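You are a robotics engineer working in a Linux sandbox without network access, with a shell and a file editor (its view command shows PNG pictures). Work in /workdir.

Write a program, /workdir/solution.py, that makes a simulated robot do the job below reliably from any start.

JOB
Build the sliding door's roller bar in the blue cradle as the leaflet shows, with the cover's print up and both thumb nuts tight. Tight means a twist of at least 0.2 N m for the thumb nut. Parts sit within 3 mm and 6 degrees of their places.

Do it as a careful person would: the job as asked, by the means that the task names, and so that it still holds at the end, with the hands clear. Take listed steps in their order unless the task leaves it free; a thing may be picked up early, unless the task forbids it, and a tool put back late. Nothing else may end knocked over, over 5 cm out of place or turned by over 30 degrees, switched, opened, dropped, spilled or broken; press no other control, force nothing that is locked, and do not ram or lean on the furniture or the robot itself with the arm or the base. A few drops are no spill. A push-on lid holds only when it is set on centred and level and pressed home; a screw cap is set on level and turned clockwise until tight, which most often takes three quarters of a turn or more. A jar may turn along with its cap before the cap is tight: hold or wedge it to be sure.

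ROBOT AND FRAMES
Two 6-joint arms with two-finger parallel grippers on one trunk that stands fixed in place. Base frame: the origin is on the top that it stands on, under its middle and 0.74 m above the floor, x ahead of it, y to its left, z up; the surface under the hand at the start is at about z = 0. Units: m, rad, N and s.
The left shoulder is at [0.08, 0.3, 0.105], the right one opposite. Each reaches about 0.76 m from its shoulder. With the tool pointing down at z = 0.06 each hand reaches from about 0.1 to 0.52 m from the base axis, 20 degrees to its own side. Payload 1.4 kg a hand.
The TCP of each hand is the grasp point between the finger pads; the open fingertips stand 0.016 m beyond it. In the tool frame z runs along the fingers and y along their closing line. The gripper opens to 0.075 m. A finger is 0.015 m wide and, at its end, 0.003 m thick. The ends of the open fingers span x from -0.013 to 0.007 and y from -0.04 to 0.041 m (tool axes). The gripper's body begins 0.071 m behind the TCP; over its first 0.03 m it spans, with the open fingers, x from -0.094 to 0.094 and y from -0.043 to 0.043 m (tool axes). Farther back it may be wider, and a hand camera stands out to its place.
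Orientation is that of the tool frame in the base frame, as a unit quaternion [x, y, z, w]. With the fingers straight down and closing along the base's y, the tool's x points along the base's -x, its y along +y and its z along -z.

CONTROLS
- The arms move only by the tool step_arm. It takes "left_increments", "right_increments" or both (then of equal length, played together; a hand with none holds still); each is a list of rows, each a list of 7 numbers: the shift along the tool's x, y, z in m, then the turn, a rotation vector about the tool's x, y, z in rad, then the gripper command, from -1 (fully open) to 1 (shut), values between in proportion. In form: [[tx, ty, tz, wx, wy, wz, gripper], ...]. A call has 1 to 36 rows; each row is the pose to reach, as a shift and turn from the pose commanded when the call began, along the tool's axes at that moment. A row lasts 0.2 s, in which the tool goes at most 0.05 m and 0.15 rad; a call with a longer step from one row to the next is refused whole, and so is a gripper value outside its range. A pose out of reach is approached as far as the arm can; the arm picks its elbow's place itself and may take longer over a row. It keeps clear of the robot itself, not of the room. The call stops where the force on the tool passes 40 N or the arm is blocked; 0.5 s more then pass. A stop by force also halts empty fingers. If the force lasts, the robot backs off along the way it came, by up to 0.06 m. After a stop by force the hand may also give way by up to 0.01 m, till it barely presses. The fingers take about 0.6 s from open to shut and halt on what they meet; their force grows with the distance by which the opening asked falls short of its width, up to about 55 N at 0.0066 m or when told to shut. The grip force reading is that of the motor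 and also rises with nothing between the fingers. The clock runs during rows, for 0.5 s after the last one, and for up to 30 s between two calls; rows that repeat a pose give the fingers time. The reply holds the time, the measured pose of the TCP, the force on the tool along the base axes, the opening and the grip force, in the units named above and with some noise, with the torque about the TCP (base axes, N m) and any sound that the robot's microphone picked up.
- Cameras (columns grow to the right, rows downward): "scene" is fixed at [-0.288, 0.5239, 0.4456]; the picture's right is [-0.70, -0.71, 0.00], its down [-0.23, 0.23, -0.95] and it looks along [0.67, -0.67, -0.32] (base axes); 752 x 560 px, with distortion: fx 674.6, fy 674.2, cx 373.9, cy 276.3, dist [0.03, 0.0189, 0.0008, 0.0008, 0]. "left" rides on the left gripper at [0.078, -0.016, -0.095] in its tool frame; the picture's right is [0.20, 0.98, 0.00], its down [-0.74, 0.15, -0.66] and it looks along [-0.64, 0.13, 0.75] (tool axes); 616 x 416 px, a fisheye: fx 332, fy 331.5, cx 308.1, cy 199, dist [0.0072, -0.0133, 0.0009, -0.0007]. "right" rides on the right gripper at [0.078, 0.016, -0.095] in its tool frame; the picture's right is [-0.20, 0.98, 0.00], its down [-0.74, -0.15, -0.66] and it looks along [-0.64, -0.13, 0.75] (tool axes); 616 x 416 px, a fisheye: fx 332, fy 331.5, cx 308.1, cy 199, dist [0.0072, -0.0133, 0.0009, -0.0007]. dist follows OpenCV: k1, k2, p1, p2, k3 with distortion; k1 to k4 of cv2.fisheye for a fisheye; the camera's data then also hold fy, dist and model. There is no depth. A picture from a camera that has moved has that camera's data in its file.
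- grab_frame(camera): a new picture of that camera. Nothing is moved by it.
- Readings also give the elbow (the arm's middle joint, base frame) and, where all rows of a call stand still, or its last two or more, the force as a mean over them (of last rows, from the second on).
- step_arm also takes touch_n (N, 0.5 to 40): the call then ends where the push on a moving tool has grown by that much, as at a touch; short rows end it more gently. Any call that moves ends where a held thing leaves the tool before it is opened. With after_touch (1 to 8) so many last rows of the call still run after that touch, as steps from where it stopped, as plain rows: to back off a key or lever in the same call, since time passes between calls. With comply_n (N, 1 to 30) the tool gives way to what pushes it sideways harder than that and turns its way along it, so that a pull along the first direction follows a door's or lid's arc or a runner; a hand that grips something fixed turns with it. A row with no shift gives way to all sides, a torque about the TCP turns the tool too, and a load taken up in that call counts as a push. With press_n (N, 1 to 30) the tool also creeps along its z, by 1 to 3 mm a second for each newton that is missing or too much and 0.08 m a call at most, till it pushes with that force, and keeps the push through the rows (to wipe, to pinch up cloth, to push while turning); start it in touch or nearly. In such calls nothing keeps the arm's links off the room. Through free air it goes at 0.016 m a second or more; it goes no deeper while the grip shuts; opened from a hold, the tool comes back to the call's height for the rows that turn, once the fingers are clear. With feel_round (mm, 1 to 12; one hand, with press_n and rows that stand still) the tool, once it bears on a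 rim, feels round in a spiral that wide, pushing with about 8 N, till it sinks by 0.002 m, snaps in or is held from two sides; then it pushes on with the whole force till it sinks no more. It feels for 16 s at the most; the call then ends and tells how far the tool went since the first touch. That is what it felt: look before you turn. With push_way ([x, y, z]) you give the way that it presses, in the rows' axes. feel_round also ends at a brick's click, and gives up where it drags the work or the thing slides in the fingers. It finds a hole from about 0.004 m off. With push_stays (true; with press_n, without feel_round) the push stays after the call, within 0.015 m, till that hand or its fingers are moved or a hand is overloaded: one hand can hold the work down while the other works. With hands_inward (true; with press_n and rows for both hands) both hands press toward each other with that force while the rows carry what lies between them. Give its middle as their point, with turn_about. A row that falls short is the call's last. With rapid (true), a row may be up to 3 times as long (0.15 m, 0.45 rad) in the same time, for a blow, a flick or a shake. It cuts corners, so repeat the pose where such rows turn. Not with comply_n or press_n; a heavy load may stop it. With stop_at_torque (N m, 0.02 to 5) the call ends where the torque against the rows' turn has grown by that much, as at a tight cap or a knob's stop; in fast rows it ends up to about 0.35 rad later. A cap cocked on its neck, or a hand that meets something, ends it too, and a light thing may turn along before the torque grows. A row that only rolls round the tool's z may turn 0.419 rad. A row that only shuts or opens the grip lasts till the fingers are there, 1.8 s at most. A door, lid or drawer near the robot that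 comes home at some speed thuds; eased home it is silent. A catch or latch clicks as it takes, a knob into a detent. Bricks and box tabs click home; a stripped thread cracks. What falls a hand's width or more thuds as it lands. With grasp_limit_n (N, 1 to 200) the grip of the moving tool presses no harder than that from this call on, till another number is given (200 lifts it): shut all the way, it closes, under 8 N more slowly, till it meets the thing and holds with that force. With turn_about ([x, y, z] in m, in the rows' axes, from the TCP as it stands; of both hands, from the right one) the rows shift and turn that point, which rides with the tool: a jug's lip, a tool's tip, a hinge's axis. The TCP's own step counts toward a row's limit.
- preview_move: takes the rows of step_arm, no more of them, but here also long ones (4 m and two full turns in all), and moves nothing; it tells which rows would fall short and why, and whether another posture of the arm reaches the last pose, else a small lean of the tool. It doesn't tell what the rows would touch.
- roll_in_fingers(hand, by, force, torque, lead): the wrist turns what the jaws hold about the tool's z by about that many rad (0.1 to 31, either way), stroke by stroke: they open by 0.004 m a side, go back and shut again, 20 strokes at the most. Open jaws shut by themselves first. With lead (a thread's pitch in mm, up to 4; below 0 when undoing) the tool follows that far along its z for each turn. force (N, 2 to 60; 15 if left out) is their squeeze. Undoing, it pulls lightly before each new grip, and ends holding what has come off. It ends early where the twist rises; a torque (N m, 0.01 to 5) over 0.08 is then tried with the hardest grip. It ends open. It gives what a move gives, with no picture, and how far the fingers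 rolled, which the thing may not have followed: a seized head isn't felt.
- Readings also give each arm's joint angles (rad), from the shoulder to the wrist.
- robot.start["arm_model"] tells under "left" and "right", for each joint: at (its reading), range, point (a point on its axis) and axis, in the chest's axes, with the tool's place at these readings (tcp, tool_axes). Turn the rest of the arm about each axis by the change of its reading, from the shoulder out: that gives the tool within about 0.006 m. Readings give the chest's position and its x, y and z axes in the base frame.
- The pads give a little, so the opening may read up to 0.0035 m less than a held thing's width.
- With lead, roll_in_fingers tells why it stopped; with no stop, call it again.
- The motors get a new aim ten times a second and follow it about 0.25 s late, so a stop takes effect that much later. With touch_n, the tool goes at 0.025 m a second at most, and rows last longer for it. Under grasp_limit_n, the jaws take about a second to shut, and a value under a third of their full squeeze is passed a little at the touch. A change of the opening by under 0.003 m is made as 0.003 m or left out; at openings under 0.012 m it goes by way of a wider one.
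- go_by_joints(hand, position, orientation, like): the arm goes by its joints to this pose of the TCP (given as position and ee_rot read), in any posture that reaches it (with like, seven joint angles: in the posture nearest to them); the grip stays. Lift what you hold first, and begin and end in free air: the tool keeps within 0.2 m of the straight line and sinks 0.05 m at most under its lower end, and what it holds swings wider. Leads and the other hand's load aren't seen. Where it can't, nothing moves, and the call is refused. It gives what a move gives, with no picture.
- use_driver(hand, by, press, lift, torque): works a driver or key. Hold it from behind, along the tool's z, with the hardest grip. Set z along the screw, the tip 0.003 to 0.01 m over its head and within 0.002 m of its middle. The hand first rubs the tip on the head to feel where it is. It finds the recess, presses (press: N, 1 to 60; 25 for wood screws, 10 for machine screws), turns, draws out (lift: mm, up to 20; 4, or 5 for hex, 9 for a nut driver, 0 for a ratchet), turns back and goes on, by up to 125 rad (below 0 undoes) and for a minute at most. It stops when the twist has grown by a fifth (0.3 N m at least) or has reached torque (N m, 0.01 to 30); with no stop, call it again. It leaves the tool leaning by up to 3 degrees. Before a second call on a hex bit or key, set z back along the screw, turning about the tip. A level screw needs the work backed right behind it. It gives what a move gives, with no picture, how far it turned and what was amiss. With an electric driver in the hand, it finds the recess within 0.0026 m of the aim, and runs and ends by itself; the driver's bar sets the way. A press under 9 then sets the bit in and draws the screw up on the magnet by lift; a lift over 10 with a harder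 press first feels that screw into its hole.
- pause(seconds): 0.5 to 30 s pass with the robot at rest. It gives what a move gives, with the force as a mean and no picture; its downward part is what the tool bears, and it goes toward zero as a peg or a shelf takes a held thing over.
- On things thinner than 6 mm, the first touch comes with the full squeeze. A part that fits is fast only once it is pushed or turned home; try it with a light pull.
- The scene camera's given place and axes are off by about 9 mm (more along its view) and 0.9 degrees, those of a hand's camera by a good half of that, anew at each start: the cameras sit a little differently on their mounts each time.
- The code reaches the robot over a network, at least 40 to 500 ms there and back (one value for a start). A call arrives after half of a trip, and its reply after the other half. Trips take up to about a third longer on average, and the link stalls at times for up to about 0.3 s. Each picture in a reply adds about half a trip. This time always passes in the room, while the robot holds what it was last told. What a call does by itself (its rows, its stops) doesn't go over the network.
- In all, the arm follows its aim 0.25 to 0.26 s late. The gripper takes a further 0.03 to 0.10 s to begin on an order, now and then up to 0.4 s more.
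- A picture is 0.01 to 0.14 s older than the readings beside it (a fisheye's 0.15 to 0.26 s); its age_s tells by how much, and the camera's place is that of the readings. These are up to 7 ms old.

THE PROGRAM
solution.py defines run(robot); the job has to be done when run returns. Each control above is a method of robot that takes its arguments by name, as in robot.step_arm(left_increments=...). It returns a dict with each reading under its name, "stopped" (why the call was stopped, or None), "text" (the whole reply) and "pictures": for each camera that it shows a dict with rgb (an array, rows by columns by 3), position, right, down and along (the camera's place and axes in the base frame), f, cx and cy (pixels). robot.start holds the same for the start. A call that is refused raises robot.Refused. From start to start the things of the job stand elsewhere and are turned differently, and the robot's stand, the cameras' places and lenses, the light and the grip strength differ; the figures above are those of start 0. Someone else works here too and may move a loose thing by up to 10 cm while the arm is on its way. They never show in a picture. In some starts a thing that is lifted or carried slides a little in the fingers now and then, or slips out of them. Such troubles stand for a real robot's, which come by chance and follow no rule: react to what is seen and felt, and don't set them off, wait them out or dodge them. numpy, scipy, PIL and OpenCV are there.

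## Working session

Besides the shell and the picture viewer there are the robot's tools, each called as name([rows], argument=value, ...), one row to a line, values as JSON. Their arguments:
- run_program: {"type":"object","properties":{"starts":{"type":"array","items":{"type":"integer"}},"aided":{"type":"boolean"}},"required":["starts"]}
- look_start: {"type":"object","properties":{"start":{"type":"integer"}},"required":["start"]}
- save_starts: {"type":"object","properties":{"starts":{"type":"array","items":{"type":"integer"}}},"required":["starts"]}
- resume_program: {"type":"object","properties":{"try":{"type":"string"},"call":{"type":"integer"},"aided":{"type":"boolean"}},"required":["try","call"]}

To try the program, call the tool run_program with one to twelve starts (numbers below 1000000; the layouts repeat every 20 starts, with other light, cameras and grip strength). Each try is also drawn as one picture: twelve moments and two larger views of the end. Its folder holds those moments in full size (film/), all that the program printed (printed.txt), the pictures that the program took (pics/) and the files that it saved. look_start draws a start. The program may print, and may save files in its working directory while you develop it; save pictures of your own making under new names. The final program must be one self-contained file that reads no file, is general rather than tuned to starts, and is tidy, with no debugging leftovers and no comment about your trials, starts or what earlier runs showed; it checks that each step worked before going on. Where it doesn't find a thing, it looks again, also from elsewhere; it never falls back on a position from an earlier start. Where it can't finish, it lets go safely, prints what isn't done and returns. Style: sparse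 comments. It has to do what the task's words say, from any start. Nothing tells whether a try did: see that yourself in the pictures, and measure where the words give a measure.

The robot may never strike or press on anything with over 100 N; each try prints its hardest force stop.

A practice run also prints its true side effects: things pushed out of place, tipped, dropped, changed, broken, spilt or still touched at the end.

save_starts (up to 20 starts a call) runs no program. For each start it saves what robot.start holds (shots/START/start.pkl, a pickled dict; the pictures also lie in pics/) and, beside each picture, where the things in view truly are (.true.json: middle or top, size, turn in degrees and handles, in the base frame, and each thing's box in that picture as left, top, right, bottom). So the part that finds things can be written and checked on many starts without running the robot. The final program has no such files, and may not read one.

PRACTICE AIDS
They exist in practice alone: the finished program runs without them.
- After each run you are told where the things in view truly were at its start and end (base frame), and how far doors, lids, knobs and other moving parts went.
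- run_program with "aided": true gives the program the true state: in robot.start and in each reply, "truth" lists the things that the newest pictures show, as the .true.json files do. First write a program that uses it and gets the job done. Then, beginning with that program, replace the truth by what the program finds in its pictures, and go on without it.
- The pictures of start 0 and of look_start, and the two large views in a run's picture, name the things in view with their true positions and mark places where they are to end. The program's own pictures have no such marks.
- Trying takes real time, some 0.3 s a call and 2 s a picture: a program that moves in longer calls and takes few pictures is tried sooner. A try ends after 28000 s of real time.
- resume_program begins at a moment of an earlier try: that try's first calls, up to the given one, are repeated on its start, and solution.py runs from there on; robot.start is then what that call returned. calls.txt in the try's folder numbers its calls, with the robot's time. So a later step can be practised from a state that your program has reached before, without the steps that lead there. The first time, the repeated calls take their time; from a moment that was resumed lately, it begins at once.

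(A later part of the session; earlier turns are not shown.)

```bash
cd /workdir && sed -n 330,600p src/j_job.py
```

```text
        spots = self.free_spots(Room(self.scene, arm), arm.held)
        far = norm((spots - arm.held.placed())[:, :2, 3]) + norm(spots[:, :3, 3] - arm.chain.foot) / 2
        for spot in spots[np.argsort(far)[:40]]:
            if arm.held:
                self.set_down(arm, spot)
        if arm.held and self.watch(arm):
            thing = arm.held
            self.lower(arm, shifted(thing.placed(), -Z * thing.placed()[2, 3]))
            self.relax(arm)
            self.let_go(arm)
            self.scene.lose(thing)

    def lower(self, arm, goal, force=12):
        """Takes the held thing straight down to beyond the goal, or until it meets that much force."""
        thing = arm.held
        heights = np.arange((thing.placed() - goal)[2, 3] - MM, -0.4 * MM * force, -1.5 * MM)
        hands = shifted(goal, Z * heights[:, None]) @ thing.turn_at(goal) @ inv(thing.pose)
        postures = arm.posture(hands, arm.q - arm.aim)
        if len(postures) and arm.chain.margin(postures).min() > 0:
            self.follow(arm, postures, touch_n=force)
            return True

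    def line_up(self, arm, step):
        thing = arm.held
        for _ in range(3):
            goal = self.goal(step)
            arrived = self.arrive(arm, shifted(goal, Z * (step.entry + 3 * MM)) @ thing.turn_at(goal) @ inv(thing.pose))
            if not (self.watch(arm) and arrived):
                return False
            miss = thing.miss(self.goal(step))
            if norm(miss[:2]) + thing.shape.radius * abs(miss[5]) / 2 < 1.1 * MM:
                break
        return True

    def insert(self, arm, step):
        thing = arm.held
        if not self.bring(arm, self.goal(step), step.entry + 0.016):
            return False
        for _ in range(4):
            if not self.line_up(arm, step):
                return False
            self.lower(arm, self.goal(step))
            if step.kind in SMALL and 1.5 * MM < thing.miss(self.goal(step))[2] < step.entry - 3 * MM:
                self.sync(arm)
                self.lower(arm, self.goal(step), 28)
            self.relax(arm)
            if not self.watch(arm):
                return False
            miss = thing.miss(self.goal(step))
            if miss[2] < 2 * MM and norm(miss[:2]) < 3 * MM:
                self.let_go(arm)
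                return self.check(arm, thing, step)
            self.rise(arm, max(step.entry + 0.008 - miss[2], 0.006))
        return False

    def stroke(self, arm, nut, grip):
        """Tool poses on a nut, over as wide a clockwise turn as there is room for."""
        heading = np.arctan2(*(nut.pose[:3, 3] - arm.chain.foot)[1::-1])
        hands = frame(nut.pose[:3, 3], spin(Z, heading - np.linspace(-2, 2, 34))) @ GRIPS["nut"].poses[grip]
        postures, room = arm.posture(hands), Room(self.scene, arm, [nut], True)
        free = arm.chain.margin(np.array([postures, arm.posture(shifted(hands, Z * 0.012))])).min(0) > 0.04
        free &= (room.gap(room.wide, hands, BULK) > 0) & (room.elbow_room(postures, 0.04) > 0)
        runs = np.nonzero(np.diff(np.r_[0, free, 0]))[0].reshape(-1, 2)
        return hands[slice(*max(runs, key=np.diff, default=(0, 0)))]

    def follow_nut(self, arm, nut, grip):
        self.scene.loosen(nut, [0, 0, MM, 0, 0, 0])
        self.look(arm)
        return self.stroke(arm, nut, grip)

    def tighten(self, nut, step):
        """Runs a nut down with a light grip until it is snug, then draws it up twice, slowly, with the full one."""
        pitches = abs(GRIPS["nut"].pitches)

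        def ease(arm, grip):
            return len(self.stroke(arm, nut, grip)) - 25 * pitches[grip] - 30 * norm(nut.pose[:3, 3] - arm.chain.foot)

        arm, grip = max(itertools.product(self.arms, np.nonzero(pitches < 0.6)[0]), key=lambda way: ease(*way))
        hands, opening, snug, pulls = self.stroke(arm, nut, grip), GRIPS["nut"].widths[0] + 0.012, False, 0
        if len(hands) < 10:
            return False
        self.make_way(arm)
        self.preset(arm, opening)
        hand, place = hands[arm.chain.margin(arm.posture(shifted(hands, Z * 0.02))).argmax()], nut.pose[:3, 3]
        if not self.arrive(arm, shifted(hand, Z * 0.02), afar=True):
            return False
        hands = self.follow_nut(arm, nut, grip)
        self.arrive(arm, shifted(hand, nut.pose[:3, 3] - place))
        for _ in range(9 + 450 // len(hands)):
            self.trace(arm, hands[max(np.argmax(hands[:, :3, 0] @ arm.hand()[:3, 0]), 1)::-1])
            hands = self.follow_nut(arm, nut, grip)
            if norm((arm.hand() - hands[0])[:3, 3] * [1, 1, 0.6]) > 1.8 * MM and not self.arrive(arm, hands[0]):
                break
            self.set_fingers(arm, 0, 200 if snug else 20)
            slowly = frame(nut.pose[:3, 3], spin(Z, np.arange(34) * -0.03)) @ shifted(hands[0], -nut.pose[:3, 3])
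            turning = slowly if snug else hands
            turning = shifted(turning, -Z * np.linspace(0, 1.5 * MM, len(turning))[:, None])
            stopped = self.trace(arm, turning, stop_at_torque=TWIST if snug else SNUG)
            holds = "torque" in (stopped or "")
            snug, pulls = holds, pulls + 1 if snug else pulls * holds
            self.relax(arm)
            self.set_fingers(arm, opening)
            if snug and pulls >= 2:
                break
        self.rise(arm, HOVER)
        self.follow_nut(arm, nut, grip)
        sunk = -nut.miss(self.goal(step))[2]
        nut.fitted = sunk > 1.5 * MM
        return snug and pulls >= 2 and sunk > THREAD / 2

    def check(self, arm, thing, step):
        """Looks whether a part sits in its place."""
        scene, shape, base = self.scene, thing.shape, self.scene.all(step.base)[0]
        seat, turning = step.seat @ thing.turn_at(self.goal(step)), MM / shape.radius
        scene.loosen(thing, [0.02] * 3 + [0.5, 0.5, 0.5 * shape.sided])
        scene.tie(thing, base, seat, [0.6 * MM, 0.6 * MM, 2 * MM, 0.03, turning, turning])
        thing.fitted = True
        share = self.look(arm).get(thing, 0)
        if share < WELL_SEEN[thing.kind]:
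            pitch, roll = np.minimum(6 * MM / shape.size[:2], 0.25)
            tilts = frame(axes=np.vstack([spin(X, [0, roll, -roll]), spin(Y, [pitch, -pitch])]))
            raised = shifted(base.pose @ seat, Z * np.arange(0, step.entry + MM, 4 * MM)[:, None])
            spread = [2 * MM] * 3 + [0.1, 2 * turning, 2 * turning * shape.sided]
            share = scene.refind(self.view, thing, (raised[:, None] @ tilts).reshape(-1, 4, 4), spread)
        miss, askew = thing.miss(self.goal(step)), (3 if step.kind in LONG else 5) * DEG
        in_place = norm(miss[:3]) < 2.2 * MM and norm(miss[3:]) < askew
        thing.fitted = share >= SEEN and in_place and not self.face_down(thing)
        if thing.fitted:
            scene.tie(thing, base, seat, [0.3 * MM] * 3 + [0.003, 0.2 * turning, 0.5 * turning])
        elif share < SEEN:
            scene.lose(thing)
        return thing.fitted

    def inspect(self, step):
        """Looks whether a small part that was lost from sight sits in this seat after all. Gives the part."""
        ways = [(*self.seating(Room(self.scene, arm, parked=True), step), arm) for arm in self.arms]
        costs, hands, arm = min(ways, key=lambda way: way[0].min())
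        if step.kind in LONG or self.astray(step) or np.isinf(costs.min()):
            return None
        hover = shifted(hands[costs.argmin()], Z * HOVER)
        self.make_way(arm)
        self.preset(arm, Room(self.scene, arm).gape(hover, GRIPS[step.kind].widths[costs.argmin()]))
        if not self.arrive(arm, hover, afar=True):
            return None
        thing = self.scene.add(Thing(step.kind, self.goal(step)), np.zeros(6))
        return thing if self.check(arm, thing, step) else None

    def sight(self, arm, thing):
        """Takes a close look at a thing that is about to be taken. False if it isn't there."""
        self.scene.loosen(thing, [MM, MM, 0, 0, 0, 0.02 * thing.shape.sided])
        share = self.look(arm).get(thing, 0)
        if thing not in self.scene.things:
            return False
        if thing.floor is not None:
            share = self.scene.find_tilt(self.view, thing)
        elif share < WELL_SEEN[thing.kind] and thing.kind in LONG:
            share = self.scene.refind_long(self.view, thing)
        elif share < WELL_SEEN[thing.kind]:
            starts = shifted(thing.pose, grid((0, -7, 7), (0, -7, 7), [0]) * MM)
            share = self.scene.refind(self.view, thing, starts, thing.level(4 * MM, 0.2))
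        if share < SEEN:
            self.scene.lose(thing)
        return share >= SEEN

    def approach(self, plan, hover):
        """Brings the hand over a thing, with the fingers set, and looks at it."""
        _, thing, arm, k, width, _, _ = plan
        self.make_way(arm)
        self.preset(arm, 0 if k < 0 else Room(self.scene, arm).gape(hover, width))
        if self.arrive(arm, hover, afar=True):
            return self.sight(arm, thing)
        thing.setbacks.update([arm, (arm, k)])
        return False

    def fit(self, step):
        """Gets a part to its seat, planning anew after each close look and each move. Gives the part."""
        sighted, until = [], self.time + PATIENCE
        for _ in range(40):
            if self.time > until or not self.search(lambda: self.loose(step.kind), self.unexplored(step.kind)):
                break
            cost, thing, arm, k, _, hand, _ = plan = self.plan(step)
            if np.isinf(cost):
                thing.given_up = True
                continue
            hover, place = shifted(hand, Z * (RAKE_HOVER if k < 0 else HOVER)), thing.pose[:3, 3]
            away = offset(inv(hover) @ arm.hand())
            if sighted[-1:] != [(arm, thing)] or norm(away[:3]) > 0.012 or norm(away[3:]) > 0.3:
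                sighted = sighted + [(arm, thing)] if self.approach(plan, hover) else []
                if len(sighted) < 4 or norm(thing.pose[:3, 3] - place) > MM:
                    continue
            sighted = []
            if self.act(plan, step):
                return thing

    def act(self, plan, step):
        """Carries out a plan. True if the part is in its seat after it."""
        _, thing, arm, k, _, _, spot = plan
        if k < 0:
            thing.setbacks = collections.Counter({(arm, k): thing.setbacks[arm, k] + 1})
            self.rake(plan)
            return False
        face_down = self.face_down(thing)
        taken = self.grasp(plan)
        if taken and face_down:
            arm, spot = self.turn_over(arm, step), None
            face_down = arm is plan.arm
        if taken and spot is not None:
            self.set_down(arm, spot)
        elif taken and not face_down and self.insert(arm, step):
            return True
        if arm.held or not taken:
            thing.setbacks.update([arm, (arm, k)])
        if arm.held:
            self.put_aside(arm)
        return False

    def carry_out(self, step):
        seated = [t for t in self.scene.all(step.kind) if t.fitted and norm(t.miss(self.goal(step))[:2]) < 5 * MM]
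        part = seated[0] if seated else self.fit(step) or self.inspect(step)
        if not part:
            self.scene.fallen.add(step.kind)
        return part and (step.kind != "nut" or self.tighten(part, step))

    def stand_back(self):
        """Sets down or lets go of what the hands hold, and parks the arms."""
        for arm in self.arms:
            if arm.held:
                self.put_aside(arm)
            elif arm.grip == 1 and arm.width > 3 * MM:
                self.relax(arm)
                self.set_fingers(arm, arm.width + WIDE)
                self.rise(arm, HOVER)
        for arm in self.arms:
            self.make_way(arm)

    def persist(self, action, *arguments):
        """Tries an action up to three times, from a fresh start each time."""
        for _ in range(3):
            try:
                if action(*arguments):
                    return True
            except Exception as error:
                print("Interrupted by", repr(error))
            self.unsure = set(self.arms)
            self.stand_back()
            for thing in self.scene.things:
                thing.given_up = False
        return False

    def assemble(self):
        while self.steps and self.persist(self.carry_out, self.steps[0]):
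            self.steps.pop(0)
        self.stand_back()


def run(robot):
    builder = Builder(robot)
    try:
        builder.first_look()
        if builder.persist(builder.survey):
            builder.assemble()
    except Exception as error:
        print("Stopped by", repr(error))
    left = ", ".join(step.kind for step in builder.steps)
    print(f"Not done: {left}." if left else "The roller bar is built and both nuts are tight.")
```

```bash
cd /workdir && cat src/g_scene.py
```

```text
CELL = 5 * MM
CELLS = grid(np.arange(-0.3, 1.0, CELL), np.arange(-0.9, 0.9, CELL), [0.0]).reshape(260, 360, 3)
TRACE = [8, 5, 3, 2, 1.5]


def cell_of(points):
    index = np.clip((points[..., :2] - CELLS[0, 0, :2]) / CELL + 0.5, 0, np.array(CELLS.shape[:2]) - 1).astype(int)
    return index[..., 0], index[..., 1]


def spread_out(cells, by):
    size = 2 * round(by / CELL) + 1
    return cv2.dilate(cells.astype(np.float32), cv2.getStructuringElement(cv2.MORPH_ELLIPSE, (size, size)))


def distance_from(cells):
    return cv2.distanceTransform(np.uint8(cells == 0), cv2.DIST_L2, 3) * CELL


@functools.cache
def probes(shape):
    """Points just within a shape's outline, and points beyond it."""
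    if shape.radius < 0.1:
        rim = shape.points[shape.sharp & (shape.solid >= 0)]
        rim = rim[::1 + len(rim) // 80]
        outward, gaps = unit(rim - shape.middle), ([-0.8], [2, 5])
    else:
        rim = np.vstack([grid(np.linspace(-1, 1, 18), (-1, 1), [1]), grid((-1, 1), np.linspace(-0.8, 0.8, 6), [1])])
        outward, gaps = np.where(np.arange(len(rim))[:, None] < 36, Y, X) * rim, ([-2, -5, -12], [3, 6, 14])
        rim = rim * np.r_[shape.size[:2] / 2, shape.solids[0][:, 2].max() - 2 * MM]
    return [np.vstack([rim + outward * gap * MM for gap in side]) for side in gaps]


def colour_score(shape, poses, views):
    """How well the thing's colour fills its outline at each pose, and ends there."""
    score = 100 * np.minimum(apply(poses, np.vstack(shape.solids[:3]))[..., 2].min(1) + 2 * MM, 0)
    for view in views:
        within, beyond = (view.colour_at(apply(view.sees(poses), points)) for points in probes(shape))
        score += ((within == shape.colour).mean(1) - (within == TABLE).mean(1)
                  - (beyond == shape.colour).mean(1)) / len(views)
    return score


def fit_colour(shape, pose, views, spread):
    """The best pose by colour near this one, and its score."""
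    random, mean, cov = np.random.default_rng(0), np.zeros(6), np.diag(np.square(spread))
    for _ in range(12):
        steps = random.multivariate_normal(mean, cov, 150)
        score = colour_score(shape, pose @ frame(steps[:, :3], Rotation.from_rotvec(steps[:, 3:]).as_matrix()), views)
        best = steps[np.argsort(-score)[:20]]
        cov = 0.6 * (best - mean).T @ (best - mean) / 20 + 0.3 * cov
        mean = best.mean(0)
    return pose @ nudge(mean), score.max()


class Scene(Estimate):
    """Finds things in pictures, and keeps a map of what the ground looked like."""

    def __init__(self, arms):
        super().__init__(arms)
        self.views, self.lens, self.lost, self.fallen = [], {}, {}, set()
        self.votes = np.zeros(CELLS.shape[:2] + (HIDDEN,), np.float32)
        self.trodden = np.any([norm(CELLS - at) < 0.16 for at in (0, *[arm.chain.foot for arm in arms])], 0)

    def identify(self, view, blob, floor):
        """The kind and pose that match a blob best. Only kinds of which one has fallen may lie any other way."""
        best = 0.0, None, None
        for kind in KINDS_OF[blob.colour]:
            if kind in self.fallen:
                tilts = [(0, 0), *FALLS[kind]] if floor or blob.bare > 0.2 else []
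            else:
                tilts = [(0, 0)] if blob.bare > 0.4 and not floor else []
            for tilt in tilts:
                for pose in view.poses_at(blob.middle, SHAPES[kind], tilt, floor):
                    fit = blob.overlap(view.outline(SHAPES[kind], view.sees(pose))) - 0.02 * any(tilt)
                    if fit > best[0]:
                        best = fit, kind, pose
        return best

    def floor_under(self, view, blob):
        """The height of the plate's or the cover's face, if a fallen part may lie on it at this blob."""
        floors = [0.0]
        if self.fallen.intersection(KINDS_OF[blob.colour]):
            for strip in [t for t in self.all("plate", "cover") if not t.holder]:
                floor = strip.pose[2, 3] + SHEET[-1, 2]
                if (abs(apply(inv(strip.pose), view.ground(blob.middle, floor + 7 * MM))) < SHEET[-1])[:2].all():
                    floors.append(floor)
        return max(floors)

    def register(self, view):
        self.travelled(view.arm, view.q)
        pairs = self.pair(view, view.blobs)
        self.centre_on(view, pairs)
        for thing, _ in pairs:
            thing.sightings += 1
        return pairs

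    def discover(self, view, pairs):
        """Adds the things that are new, or that this picture shows to be other than was thought."""
        known = {blob: thing for thing, blob in pairs}
        for blob in view.blobs:
            floor = self.floor_under(view, blob)
            fit, kind, pose = self.identify(view, blob, floor)
            if fit < 0.78 - 1.5 / blob.area ** 0.5 or view.range(pose) > 0.65:
                continue
            taken_for = known.get(blob)
            if taken_for and fit < 0.07 + blob.overlap(view.outline(taken_for.shape, view.sees(taken_for.pose))):
                continue
            alike = [t for t in self.all(*KINDS_OF[blob.colour]) if t.holder in (None, view.arm)]
            rivals = [t for t, pixel in zip(alike, self.spots(view, alike)[0])
                      if norm(pixel - blob.middle) < 0.9 * blob.area ** 0.5]
            covered = [(t.shape, view.sees(t.pose)) for t in self.all(*LONG) if not t.holder]
            if self.in_sight(view, SHAPES[kind], view.sees(pose), SHAPES[kind].face, covered).mean() < 0.7:
                continue
            if not any(t.fitted or t.holder or t.nearest < 0.7 * view.range(pose) for t in rivals):
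                for rival in rivals:
                    self.forget(rival)
                thing = Thing(kind, pose)
                thing.nearest, thing.floor = view.range(pose), floor if kind in self.fallen else None
                self.centre_on(view, [(self.add(thing, thing.level(0.05, 0.3)), blob)])

    def find_tilt(self, view, thing):
        """Finds from close by how a part lies that may have fallen. Gives the share of its outline."""
        shape, starts = thing.shape, []
        pixel = view.project(apply(view.sees(thing.pose), shape.middle))
        for tilt in (0, 0), *FALLS[thing.kind]:
            poses = view.poses_at(pixel, shape, tilt, thing.floor)
            starts += list(poses[np.argsort(-colour_score(shape, poses, [view]))[:8]])
        fits = self.fits(view, thing, starts, [4 * MM, 4 * MM, 0, 0, 0, 0.2])
        share, thing.pose = max(fits, key=lambda fit: fit[0] + 2 * self.detail(shape, fit[1], [view]))
        self.reset(thing, thing.pose, thing.level(0.01, 0.1))
        self.trace(view, [thing], [3, 2, 1.5])
        return share

    def doubt(self, view, thing):
        """How many pixels a thing may lie off its expected place in the picture."""
        (pose, chain), = self.sights(view, [thing])
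        local = view.slope(pose, thing.shape.face[:8])[1].reshape(-1, 6) @ chain
        return np.sqrt(((local @ self.cov) * local).sum(1).mean())

    def refine(self, view):
        near = [t for t in self.things if t.holder is view.arm or not t.holder
                and view.range(t.pose) < 0.33 + 2 * t.shape.radius and self.doubt(view, t) < 12
                and (view.colour_at(apply(view.sees(t.pose), t.shape.face)) != HIDDEN).any()]
        found = self.trace(view, near, TRACE)
        for thing in [t for t, share in found.items() if share > 0.75 and not t.holder]:
            thing.nearest = min(thing.nearest, view.range(thing.pose))
        return found

    def lose(self, thing):
        """Forgets a thing that isn't where it was, and marks the ground around as worth another look."""
        self.votes[norm(CELLS - thing.pose[:3, 3] * [1, 1, 0]) < 0.11 + thing.shape.radius] *= 0.1
        if thing.kind in LONG:
            self.views, self.lost[thing.kind] = [], thing.pose
        self.forget(thing)

    def drop_vanished(self, view):
        blockers = self.blockers(view)
        for thing in [t for t in self.things if not (t.holder or t.fitted) and view.range(t.pose) < 0.5]:
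            pose = view.sees(thing.pose)
            colours = view.colour_at(apply(pose, thing.shape.face))
            colours = colours[self.in_sight(view, thing.shape, pose, thing.shape.face, blockers) & (colours != HIDDEN)]
            small = min(thing.shape.size[:2]) * view.focal[0] / view.range(thing.pose) < 3 * self.doubt(view, thing)
            if len(colours) > 0.4 * len(thing.shape.face) and (colours == TABLE).mean() > 0.6 and not small:
                self.lose(thing)

    def absorb(self, view):
        self.discover(view, self.register(view))
        found = self.refine(view)
        self.drop_vanished(view)
        self.vote(view)
        return found

    def settle_in(self, views):
        """Takes in the first pictures, beginning with those that overlap most."""
        for arm in self.arms:
            own = [view for view in views if view.arm is arm]
            self.fit_mount(own)
            tones = np.vstack([view.ground_tones() for view in own])
            arm.table = np.median(tones, 0)
            for spread in (2, 1, 1):
                arm.table = np.median(tones[(abs(tones - arm.table) < np.array([0.4, 0.05, 0.07]) * spread).all(1)], 0)
            for view in own:
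                view.classify()
            self.lens[arm] = own[0]
        waiting = list(views)
        while waiting:
            view = max(waiting, key=lambda v: (len(self.pair(v, v.blobs)), sum(b.bare > 0.5 for b in v.blobs)))
            waiting.remove(view)
            self.discover(view, self.register(view))
        for view in views:
            self.absorb(view)

    def vote(self, view):
        """Notes each cell's colour on the map, leaving out the things that are known."""
        seen = apply(inv(view.pose), CELLS)
        shown = np.where(norm(seen) < 0.7, view.without(self.blockers(view)).colour_at(seen), HIDDEN)
        where = np.nonzero(shown != HIDDEN)
        self.votes[where] *= 0.85
        self.votes[(*where, shown[where])] += 1
        self.views = self.views[-23:] + [copy.copy(view)]

    @staticmethod
    def footprint(things, margin):
        cells = np.zeros(CELLS.shape[:2])
        for thing in things:
            cells[cell_of(apply(thing.pose, thing.shape.top))] = 1
        return spread_out(cells, margin) > 0

    def terrain(self):
        """Heights of what isn't known: wide patches of no table are taken as tall, narrow ones as low clutter."""
        table, total = self.votes[..., TABLE], self.votes.sum(2)
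        self.trodden |= self.footprint([t for t in self.all(*LONG) if not t.holder], 0.025)
        depth = distance_from(self.trodden | (table > 0.4 * total))
        return 4 * np.maximum(depth - 0.02, 0), np.float32(0.016) * (total > 2 * table + 0.5)

    def leeway(self):
        """How far each cell lies from what may be a wall: from the table's edge as seen, and from wide gaps in it."""
        table = np.uint8(self.trodden | (self.votes[..., TABLE] > 0.6 * self.votes.sum(2)))
        patches, table = (cv2.morphologyEx(table, cv2.MORPH_OPEN, np.ones((size, size))) for size in (3, 9))
        outline = max(cv2.findContours(table, cv2.RETR_EXTERNAL, cv2.CHAIN_APPROX_SIMPLE)[0], key=cv2.contourArea)
        within, depth = cv2.fillConvexPoly(np.zeros_like(table), cv2.convexHull(outline), 1), distance_from(patches)
        gaps = cv2.connectedComponents(np.uint8(depth > 0.035))[1]
        wide = np.isin(gaps, gaps[depth > 0.08])
        return np.dstack([distance_from(1 - within) - distance_from(within), distance_from(wide) - 0.04])

    def strips(self, shape):
        """Places on the map where a strip of this size and colour may lie, the likeliest first."""
        share = self.votes[..., shape.colour] / (self.votes.sum(2) + 0.2)
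        cells = grid(*[np.arange(-40, 41) * CELL] * 2, [0.0]).reshape(81, 81, 3)
        yaws, scores, (length, width) = np.arange(0, 180, 5) * DEG, [], shape.size[:2]
        for yaw in yaws:
            x, y, _ = np.moveaxis(cells @ spin(Z, yaw), 2, 0)
            zones = [(abs(x) < length / 2) & (abs(y - off) < width / 3) for off in (0, width + 0.005, -width - 0.005)]
            inside, one, two = (cv2.filter2D(share, -1, zone / zone.sum()) for zone in zones)
            scores.append(inside - np.maximum(one, two))
        score, turn = np.max(scores, 0), np.argmax(scores, 0)
        peaks = np.argwhere((score == spread_out(score, 0.06)) & (score > 0.3))
        return [flat(*CELLS[i, j], yaws[turn[i, j]]) for i, j in sorted(peaks, key=lambda p: -score[tuple(p)])[:5]]

    def detail(self, shape, pose, views):
        """How well a small part's edges, or a strip's pins or holes, show where this pose has them."""
        hits = []
        for view in views:
            seen = view.sees(pose)
            index = self.visible_edges(view, shape, seen, view.gripper())[0]
            index = index[(shape.solid[index] < 0) | (shape.points[index, 2] > 10 * MM) | (shape.radius < 0.1)]
            if len(index):
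                miss, _, contrast = self.match(view, view.rgb.astype(np.float32), shape, seen, index, 1.5)[:3]
                hits += list(np.clip(contrast / 8, 0, 1) * (abs(miss) < 1.2))
        return np.sum(hits) / (len(hits) + 30)

    def outlines(self, shape, anywhere):
        """Fits a strip wherever one may lie: at new places on the map, on top of the work, and where one was lost."""
        alike = [t for t in self.all(*LONG) if t.shape.colour == shape.colour]
        places = [pose for pose in self.strips(shape) if all(norm((t.pose - pose)[:2, 3]) > 0.04 for t in alike)]
        places += [t.pose @ flat(0, y, 0.015, yaw) for t in alike if t.fitted
                   for y, yaw in [(0, 0), *grid((-0.02, 0.02), (-0.15, 0.15))]]
        starts = [(shifted(pose, Z * anywhere[2]), anywhere) for pose in places]
        starts += [(pose @ flat(0, y, 0), [0.04, 0.02, 0, 0, 0, 0.1]) for kind, pose in self.lost.items()
                   if not self.all(kind) and pose[2, 3] < 0.025 for y in (0, -0.04, 0.04, -0.08, 0.08)]
        for pose, spread in starts:
            shown = [(v.colour_at(apply(v.sees(pose), shape.face)) == shape.colour).mean() / v.range(pose)
                     for v in self.views]
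            views = [self.views[k] for k in np.argsort(shown)[::-1][:6] if shown[k] > 0.3 * max(shown)]
            if len(views) > 1:
                pose, score = fit_colour(shape, pose, views, spread)
                if score > 0.3:
                    yield [pose, pose @ flat(0, 0, 0, np.pi)], views

    def adopt(self, kind, pose, spread, views):
        """Adds a long thing if its edges show in the pictures."""
        thing, shares = self.add(Thing(kind, pose), spread), [0]
        for view in views[:4]:
            self.register(view)
            shares.append(self.refine(view).get(thing, 0))
        if max(shares) < 0.5:
            self.forget(thing)
        else:
            thing.fitted = kind == "cradle"
            self.votes[self.footprint([thing], 0.03), thing.shape.colour] = 0

    def find_long(self):
        if not self.all("cradle"):
            label = grid(np.arange(-45, 46, 5), (-35, -32, -29), [8]) * MM
            for poses, views in self.outlines(SHAPES["cradle"], [0.012, 0.006, 0, 0, 0, 0.03]):
                blue = [np.mean([v.colour_at(apply(v.sees(pose), label)) == BLUE for v in views])
                        - 0.2 * np.sign(pose[:3, 1] @ pose[:3, 3]) for pose in poses]
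                self.adopt("cradle", poses[np.argmin(blue)], [0.005, 0.005, 0.1 * MM, 0.001, 0.0005, 0.02], views)
                break
        if len(self.all("plate", "cover")) < 2:
            for poses, views in self.outlines(SHAPES["cover"], [0.02, 0.008, 0.01, 0.25, 0.04, 0.04]):
                holes = [self.detail(SHAPES["cover"], pose, views) for pose in poses]
                pose = poses[np.argmax(holes)]
                kind = "plate" if self.detail(SHAPES["plate"], pose, views) > 0.64 * max(holes) else "cover"
                if max(holes) > 1.6 * min(holes) + 0.04 and not self.all(kind):
                    self.adopt(kind, pose, [0.005, 0.004, 0.004, 0.08, 0.02, 0.02], views)
                if len(self.all("plate", "cover")) == 2:
                    break
```

```bash
cd /workdir && cat src/h_room.py && sed -n 85,150p src/c_shapes.py
```

```text
# ---------------------------------------------------------------- keeping clear

FINE, GRAZE = 2 * MM, np.float32(3 * MM)
FLOOR = tuple(round(n * CELL / FINE) for n in CELLS.shape[:2])


def lattice(x, y, z, step):
    return grid(*[np.linspace(a, b, round((b - a) / step) + 1) for a, b in (x, y, z)]) * MM


FINGER = FINGERS[1].points[(FINGERS[1].points[:, 2] > -0.025) | (np.arange(len(FINGERS[1].points)) % 3 == 0)]
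BODY = np.vstack([lattice((-75, -5), (-45, 45), (-90, -71), 15), lattice((-70, -6), (-32, 32), (-270, -110), 32)])
BULK = np.vstack([BODY, lattice((-94, -94), (-40, 40), (-200, -80), 20), lattice((0, 104), (-31, 31), (-107, -107), 15),
                  lattice((88, 88), (-31, 31), (-123, -91), 15)])
SLEEVE = ring(45, -35, sides=8)
TRUNK = np.maximum(0.12 * (norm(CELLS) < 0.05),
                   (0.17 - 2.8 * CELLS[..., 0]) * (abs(CELLS - (-0.1, 0, 0)) < (0.125, 0.028, 1)).all(2))


def finger_points(opening):
    half = FINGER + Y * np.asarray(opening)[..., None, None] / 2
    return np.concatenate([half, half * [1, -1, 1]], -2)


def fine_cell(points):
    index = np.clip((points[..., :2] - CELLS[0, 0, :2] + CELL / 2) / FINE, 0, np.array(FLOOR) - 1).astype(int)
    return index[..., 0], index[..., 1]


def widened(heights, by):
    size = 2 * round(by / FINE) + 1
    return cv2.dilate(heights, cv2.getStructuringElement(cv2.MORPH_ELLIPSE, (size, size)))


class Room:
    """Height maps of what one arm has to keep clear of, with three margins."""

    def __init__(self, scene, arm, without=(), parked=False):
        self.arm = arm
        other, = set(scene.arms) - {arm}
        q = other.park if parked else other.q
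        links = other.chain.joints(q)[1]
        hard, clutter = scene.terrain()
        for points, margin in (apply(other.hand_at(q), BULK), 0.035), (np.linspace(links[:-1], links[1:], 12), 0.06):
            taken = np.zeros(CELLS.shape[:2])
            taken[cell_of(points)] = 0.6
            hard = np.maximum(hard, spread_out(taken, margin))
        for foot in arm.chain.foot, other.chain.foot:
            for heights, half in (hard, (0.032, 0.102)), (clutter, (0.042, 0.107)):
                np.maximum(heights, 0.085 * (abs(CELLS - foot)[..., :2] < half).all(2), heights)
        hard, self.leeway = np.maximum(hard, TRUNK).astype(np.float32), scene.leeway()
        hard, clutter = (cv2.resize(heights, FLOOR[::-1]) for heights in (hard, clutter))
        for thing in scene.things:
            if thing not in without and not thing.holder:
                points = apply(thing.pose, thing.shape.top)
                np.maximum.at(hard, fine_cell(points), points[:, 2].astype(np.float32))
        self.tight = widened(np.where(hard > 0, hard, -GRAZE), 2 * MM)
        self.easy = widened(np.maximum(hard, clutter), 4 * MM)
        self.wide = widened(self.easy, 8 * MM)

    @staticmethod
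    def over(heights, points):
        return (points[..., 2] - heights[fine_cell(points)]).min(-1)

    def gap(self, heights, poses, points):
        return self.over(heights, apply(poses, points))

    def bulk(self, q):
        """Points about the hand, the wrist and the forearm, for each posture."""
        links = self.arm.chain.joints(q)[1]
        sleeve = np.concatenate([links[:, 2:5], links[:, 2:4].mean(1)[:, None]], 1)[:, :, None] + SLEEVE
        return np.concatenate([apply(self.arm.hand_at(q), BULK), sleeve.reshape(len(q), -1, 3)], 1)

    def inside(self, points):
        return self.leeway[cell_of(points)].min((-1, -2))

    def airy(self, q):
        """Which postures are well clear of everything."""
        points = np.concatenate([self.bulk(q), apply(self.arm.hand_at(q), finger_points(OPEN)[::7])], 1)
        return (self.over(self.wide, points) > 0.02) & (self.inside(points) > 0.02) & (self.elbow_room(q, OPEN) > 0)

    def slack(self, hand, width):
        """How much wider than a thing the fingers may open at this pose, up to 35 mm."""
        slacks = np.arange(5, 36) * MM
        own = self.elbow_room(self.arm.posture(hand)[None], width + slacks)
        blocked = np.minimum(self.gap(self.tight, hand, finger_points(width + slacks)), own) < 0
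        return slacks[~np.maximum.accumulate(blocked)].max(initial=5 * MM)

    def opening(self, hand, width):
        """The opening that keeps about as far from a thing as from its neighbours."""
        return width + np.clip(0.6 * self.slack(hand, width), 5 * MM, 13 * MM)

    def gape(self, hand, width):
        """The opening that gives the best view of a thing."""
        return width + max(self.slack(hand, width) - 5 * MM, 5 * MM)

    def elbow_room(self, q, opening):
        """How much nearer the hand may come to its own upper arm."""
        _, links, tools = self.arm.chain.joints(q)
        upper, least = links[:, 2:3] - links[:, 1:2], np.inf
        for points, radius in ((BODY[::2], 0.068), (apply(self.arm.camera, [-0.016 * Z]), 0.06),
                               (finger_points(opening)[..., ::7, :], 0.05)):
            points = apply(tools, points) - links[:, 1:2]
            share = np.clip((points * upper).sum(-1) / (upper * upper).sum(-1), 0, 1)
            least = np.minimum(least, norm(points - share[..., None] * upper).min(-1) - radius)
        return least

    def headroom(self, q, opening):
        """Room for the arm and its load: above the wide map, above the tight one, and from walls."""
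        arm, points = self.arm, finger_points(opening)[::2]
        if arm.held:
            outline = np.vstack([arm.held.shape.points, arm.held.shape.face * [1, 1, 0]])
            points = np.vstack([points, apply(arm.held.pose, outline - 0.08 * norm(outline)[:, None] * Z)])
        points = np.concatenate([self.bulk(q), apply(arm.hand_at(q), points)], 1)
        own = 0.015 + 3 * self.elbow_room(q, opening)
        rooms = self.over(self.wide, points), self.over(self.tight, points), self.inside(points[:, ::3])
        return np.minimum(rooms, own)

    def rate(self, poses, grips, widths, lift):
        """For each grip: the least cost of holding a thing so at one of these poses, and that tool pose."""
        arm, hands = self.arm, poses[:, None] @ grips
        outward = 0.01 * unit((poses[0, :3, 3] - arm.chain.foot) * [1, 1, 0])
        q = arm.posture(np.array([shifted(hands, by) for by in (0, Z * (lift + 0.014), outward)]))
        margin = arm.chain.margin(q).min(0)
        costs, at = np.full(margin.shape, np.inf), np.nonzero(margin > 0.04)
        if len(at[0]):
            low, high, fingers = q[0][at], q[1][at], apply(hands[at], finger_points(widths[at[1]]))
            bulk = self.bulk(low)
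            body = np.minimum(self.over(self.easy, bulk) - 3 * MM, self.over(self.wide, self.bulk(high)) - 0.014)
            tight, easy = (np.minimum(self.over(heights, fingers), body) for heights in (self.tight, self.easy))
            own = np.minimum(*[self.elbow_room(postures, widths[at[1]]) for postures in (low, high)])
            rooms = np.c_[easy, own, self.leeway[cell_of(bulk[:, ::3])].min(1)] / MM
            wanting = np.clip(((0, 20, 20, 20) - rooms) / (4, 20, 20, 70), 0, 1)
            costs[at] = (np.where(np.minimum(tight, own) > 0, 0, np.inf) + wanting @ (3, 4, 3, 3.5)
                         + 0.1 / margin[at] + 0.2 * low[:, 5] ** 2 + 0.15 * norm(low - arm.q) ** 0.5)
        return costs.min(0), hands[costs.argmin(0), range(len(grips))]

    def lifted(self, q, by):
        chain = self.arm.chain
        tool = chain.tool(q)
        up = chain.solve(shifted(tool, Z * by))
        if np.isnan(up).any():
            up = q - np.eye(6)[1] * by / norm(tool[:3, 3] - chain.foot)
        return np.clip(up, *(chain.limits + [0.04, -0.04]).T)

    def detours(self, start, goal):
        """Ways from one posture to another: ever higher, then drawn in, then at random."""
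        chain, random = self.arm.chain, np.random.default_rng(0)
        heights = chain.tool(np.array([start, goal]))[:, 2, 3]
        tucked = chain.solve(frame(chain.foot + (0.17, 0, 0.13), DOWN))
        plain = [(pull, height, 0) for pull in (0, 0.4, 0.7, 1) for height in np.arange(0, 0.15, 0.015)]
        wild = np.c_[random.uniform(0, (1, 0.12), (400, 2)), np.linspace(0.3, 1, 400)]
        for pull, height, stray in [*plain, *wild]:
            ends = [self.lifted(q, max(heights.min() + height - z, 0)) for q, z in zip((start, goal), heights)]
            inner = np.array([q + pull * (tucked - q) * [0, 1, 1, 1, 1, 0] for q in ends])
            inner += stray * random.normal(0, (0.35, 0.15, 0.2, 0.2, 0, 0.8), (2, 6))
            yield np.array([start, ends[0], *np.clip(inner, *(chain.limits + [0.04, -0.04]).T), ends[1], goal])

    def route(self, goal, opening):
        """Postures that lead to the goal; None if there is no way."""
        start, chain = self.arm.q, self.arm.chain
        (first, last), tight, inside = self.headroom(np.array([start, goal]), opening) - 2 * MM
        for corners in self.detours(start, goal) if tight[1] > -0.015 else ():
            way = along(chain, corners, 0.008)
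            gone = progress(chain, way)
            wide = np.min([[first], [last]] + 0.5 * np.maximum([gone - 0.02, gone[-1] - gone - 0.02], 0), 0)
            least = np.array(np.broadcast_arrays(np.minimum(wide, 0.012), min(*tight, 0), min(*inside - 0.01, 0.01)))
            if all((self.headroom(way[::step], opening) >= least[:, ::step]).all() for step in (8, 1)):
                return corners


def progress(chain, postures):
    """Way covered at each posture, in metres, with turns counted in."""
    tools = chain.tool(postures)
    steps = np.maximum(norm(np.diff(tools[:, :3, 3], axis=0)), 0.25 * norm(np.diff(postures, axis=0)))
    return np.r_[0, np.cumsum(steps + 1e-9)]


def along(chain, corners, step, ease=0.0):
    """Postures spaced along the way through the corners, closer at its ends if eased."""
    dense = np.vstack([np.linspace(corners[:-1], corners[1:], 8, axis=1).reshape(-1, 6)])
    way = progress(chain, dense)
    share = np.linspace(0, 1, int(way[-1] / step * (1 + ease / 2)) + 2 + int(3 * ease))
    share += ease * (share ** 2 * (3 - 2 * share) - share)
    return np.array([np.interp(share * way[-1], way, joint) for joint in dense.T]).T


# ---------------------------------------------------------------- grips

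PITCHES = np.array([-44, -37, -29, -20, -10, 0, 10, 18, 25, 31, 36, 41, 45, 49]) * DEG
# Where a kind is held: x, y, turn of the closing line, width, height of the fingertips, cost.
HOLDS = {
    "bush": [(0, 0, 0, 14, 5.8, 0)],
    "wheel": [(0, 0, 0, 36, 1.8, 0)],
    "spacer": [(0, 0, 0, 14, 4, 0)],
    "nut": [(0, 0, 0, 26, 4.5, 0)],
    "buffer": [(0, 0, 0, 38, 4, 0), (0, 0, 90, 22, 4, 0)],
    "guide": [(0, 0, 90, 32, 4, 0), (0, -9, 0, 44, 3, 2)],
    "plate": [(0, 0, 0, 4, 6, 0), (0, 0, 90, 16, 6, 4)],
    "cover": [(x, 0, 0, 46, z, abs(x) / 12 + (z > 0)) for x in (0, -20, 20, -40, 40, -60, 60) for z in (-3, 0.9)],
}


class Grips:
    """All tool poses in which a kind may be held, in the thing's frame: from above, or all round for a toppled one."""

    def __init__(self, kind, all_round=False):
        shape, rows = SHAPES[kind], []
        pitches = np.arange(-180, 180, 5) * DEG if all_round else PITCHES
        for x, y, turn, width, tips, cost in HOLDS[kind]:
            for yaw, pitch in grid((turn * DEG, (turn + 180) * DEG)[:1 + (shape.turns == 1)], pitches):
                axes = spin(Z, yaw) @ spin(Y, -pitch) @ DOWN
                if all_round:
                    place = np.array([x, y, tips + 4]) * MM - axes @ (PAD + 2 * MM * Z)
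                else:
                    place = np.array([x, y, 0]) * MM - axes @ PAD
                    place[2] = tips * MM - (FINGER @ axes[2]).min()
                body = apply(frame(place, axes), BULK)
                above = (abs(body - shape.middle)[:, :2] < shape.size[:2] / 2).all(1)
                if all_round or (body[above, 2] > shape.size[2] - 5 * MM).all():
                    rows.append((frame(place, axes), width * MM, pitch, cost))
        self.poses, self.widths, self.pitches, self.costs = map(np.array, zip(*rows))


def rake_pose(pitch, roll):
    """The tool with its shut fingertips just behind and below an edge at the origin, to pull along -x."""
    axes, depth = spin(Y, -pitch) @ DOWN @ spin(Z, roll), 4.5 * MM
    tip = np.array([0.6, -2.9 * np.sign(axes[2, 1]), 16]) * MM
    return frame((3 * MM + depth * np.tan(pitch + 8 * DEG), 0, -depth) - axes @ tip, axes)


GRIPS = {kind: Grips(kind) for kind in HOLDS}
ALL_ROUND = {kind: Grips(kind, True) for kind in FALLS}
RAKES = np.array([rake_pose(*angles) for angles in grid((40, 46, 52, 58, 63), (-90, 90)) * DEG])
        one, two = (sight * self.one).sum(1), (sight * self.two).sum(1)
        rim = (one > 0) != (two > 0)
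        index = np.nonzero(rim | (self.sharp & (one > 0.15) & (two > 0.15)))[0]
        entry = self.entry(eye, self.points[index], -0.15 * MM)
        return index[entry >= 1], (rim[index] & np.isinf(entry))[entry >= 1]


AXLES = [(x, -10) for x in (-105, -45, 45, 105)]
STUDS = [(-75, 12), (75, 12)]
TONGUES = [(-142, 0), (142, 0)]
SADDLE = 24
PAD = np.array([0.5, 0, 10]) * MM
FINGER_CUTS = [(16, -5.1, 6.3, 2.9), (2.7, -16.9, 7.2, 4.7), (-9.3, -25, 6.8, 6.8), (-23.3, -35, 7.4, 11.5),
               (-39.3, -46.7, 7.3, 18.4), (-55.3, -67.5, 6.3, 25.5)]


def cradle_solids():
    solids = [box((-170, 170), (-40, 40), (0, 8))]
    for s in (-1, 1):
        across, lengthwise = (s * 68, s * 82), (-12, 12)
        solids += [box(across, (-31, 31), (8, SADDLE)), box((s * 140.4, s * 163), lengthwise, (8, SADDLE))]
        solids.append(np.vstack([box((s * 155.6, s * 163), lengthwise, [SADDLE]),
                                 box((s * 158, s * 163), lengthwise, [28])]))
        solids += [np.vstack([box(across, (u * 23.6, u * 31), [SADDLE]), box(across, (u * 26, u * 31), [28])])
                   for u in (-1, 1)]
    return solids


def finger(side):
    cuts = [box((a, b), (0.2 * side, thick * side), [z]) for z, a, b, thick in FINGER_CUTS]
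    return Shape(BLACK, [np.vstack(pair) for pair in zip(cuts, cuts[1:])], step=2)


SHEET = box((-155, 155), (-23, 23), (0, 4))
SHAPES = {
    "cradle": Shape(BLUE, cradle_solids(), [oblong((-50, 50), (-38.6, -25.1), 8.2)], 6),
    "plate": Shape(GREY, [SHEET, box((-8, 8), (-2, 2), (4, 15))]
                   + [box((x - 2, x + 2), (-8, 8), (4, 15)) for x, _ in TONGUES]
                   + [pin(4, 25, at) for at in AXLES] + [pin(3, 36, at) for at in STUDS], step=5),
    "cover": Shape(GREY, [SHEET], [ring(4.4, 4, at, 12) for at in AXLES] + [ring(3.4, 4, at, 12) for at in STUDS], 5),
    "bush": Shape(BRASS, [drum(10.35, 0.2, 1.7), drum(7.05, 1.7, 15)], [ring(4.3, 15, sides=16)], turns=0),
    "wheel": Shape(ORANGE, [drum(18, 0.1, 2), drum(14, 2, 10), drum(18, 10, 11.9)], [ring(7.4, 11.9)], turns=0),
    "spacer": Shape(BLACK, [drum(6.85, 0.4, 15.6)], [ring(3.4, 15.6, sides=16)], turns=0),
    "nut": Shape(BRASS, [drum(6, 0, 4), drum(13, 4, 14)], [ring(3.3, 14, sides=16)], turns=0),
    "buffer": Shape(GREY, [block(11, 19, (0, 15), 2.5)], [oblong((-2.4, 2.4), (-8.4, 8.4), 15)], turns=2),
    "guide": Shape(RED, [block(16, 13, (0, 15), 2), box((-11, 11), (-31, -13), (5.5, 9.5))],
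                   [oblong((-8.4, 8.4), (-2.4, 2.4), 15)]),
}
LONG = ("cradle", "plate", "cover")
SMALL = [kind for kind in SHAPES if kind not in LONG]
FINGERS = {side: finger(side) for side in (-1, 1)}
PALM = Shape(BLACK, [box((-72, 8), (-64, 64), (-110, -54))], step=8)
# The ways in which a small part may lie after a fall: degrees about its x and y axes.
FALLS = {"bush": [(0, 103)], "wheel": [(0, 90)], "spacer": [(0, 90)], "nut": [(0, 90), (0, 180)],
         "buffer": [(0, 90), (90, 0)], "guide": [(0, 90), (-90, 0)]}


@functools.cache
def lying(shape, tilt):
    """A shape's poses at this tilt and all headings, resting on z = 0 with its middle over the origin."""
    axes = spin(X, tilt[0] * DEG) @ spin(Y, tilt[1] * DEG)
    headings = np.arange(0, 360 / (shape.turns or 360) if abs(axes[2, 2]) > 0.999 else 360, 12) * DEG
    height = -((np.vstack(shape.solids) - shape.middle) @ axes[2]).min()
    return frame(Z * height, spin(Z, headings) @ axes) @ frame(-shape.middle)
```

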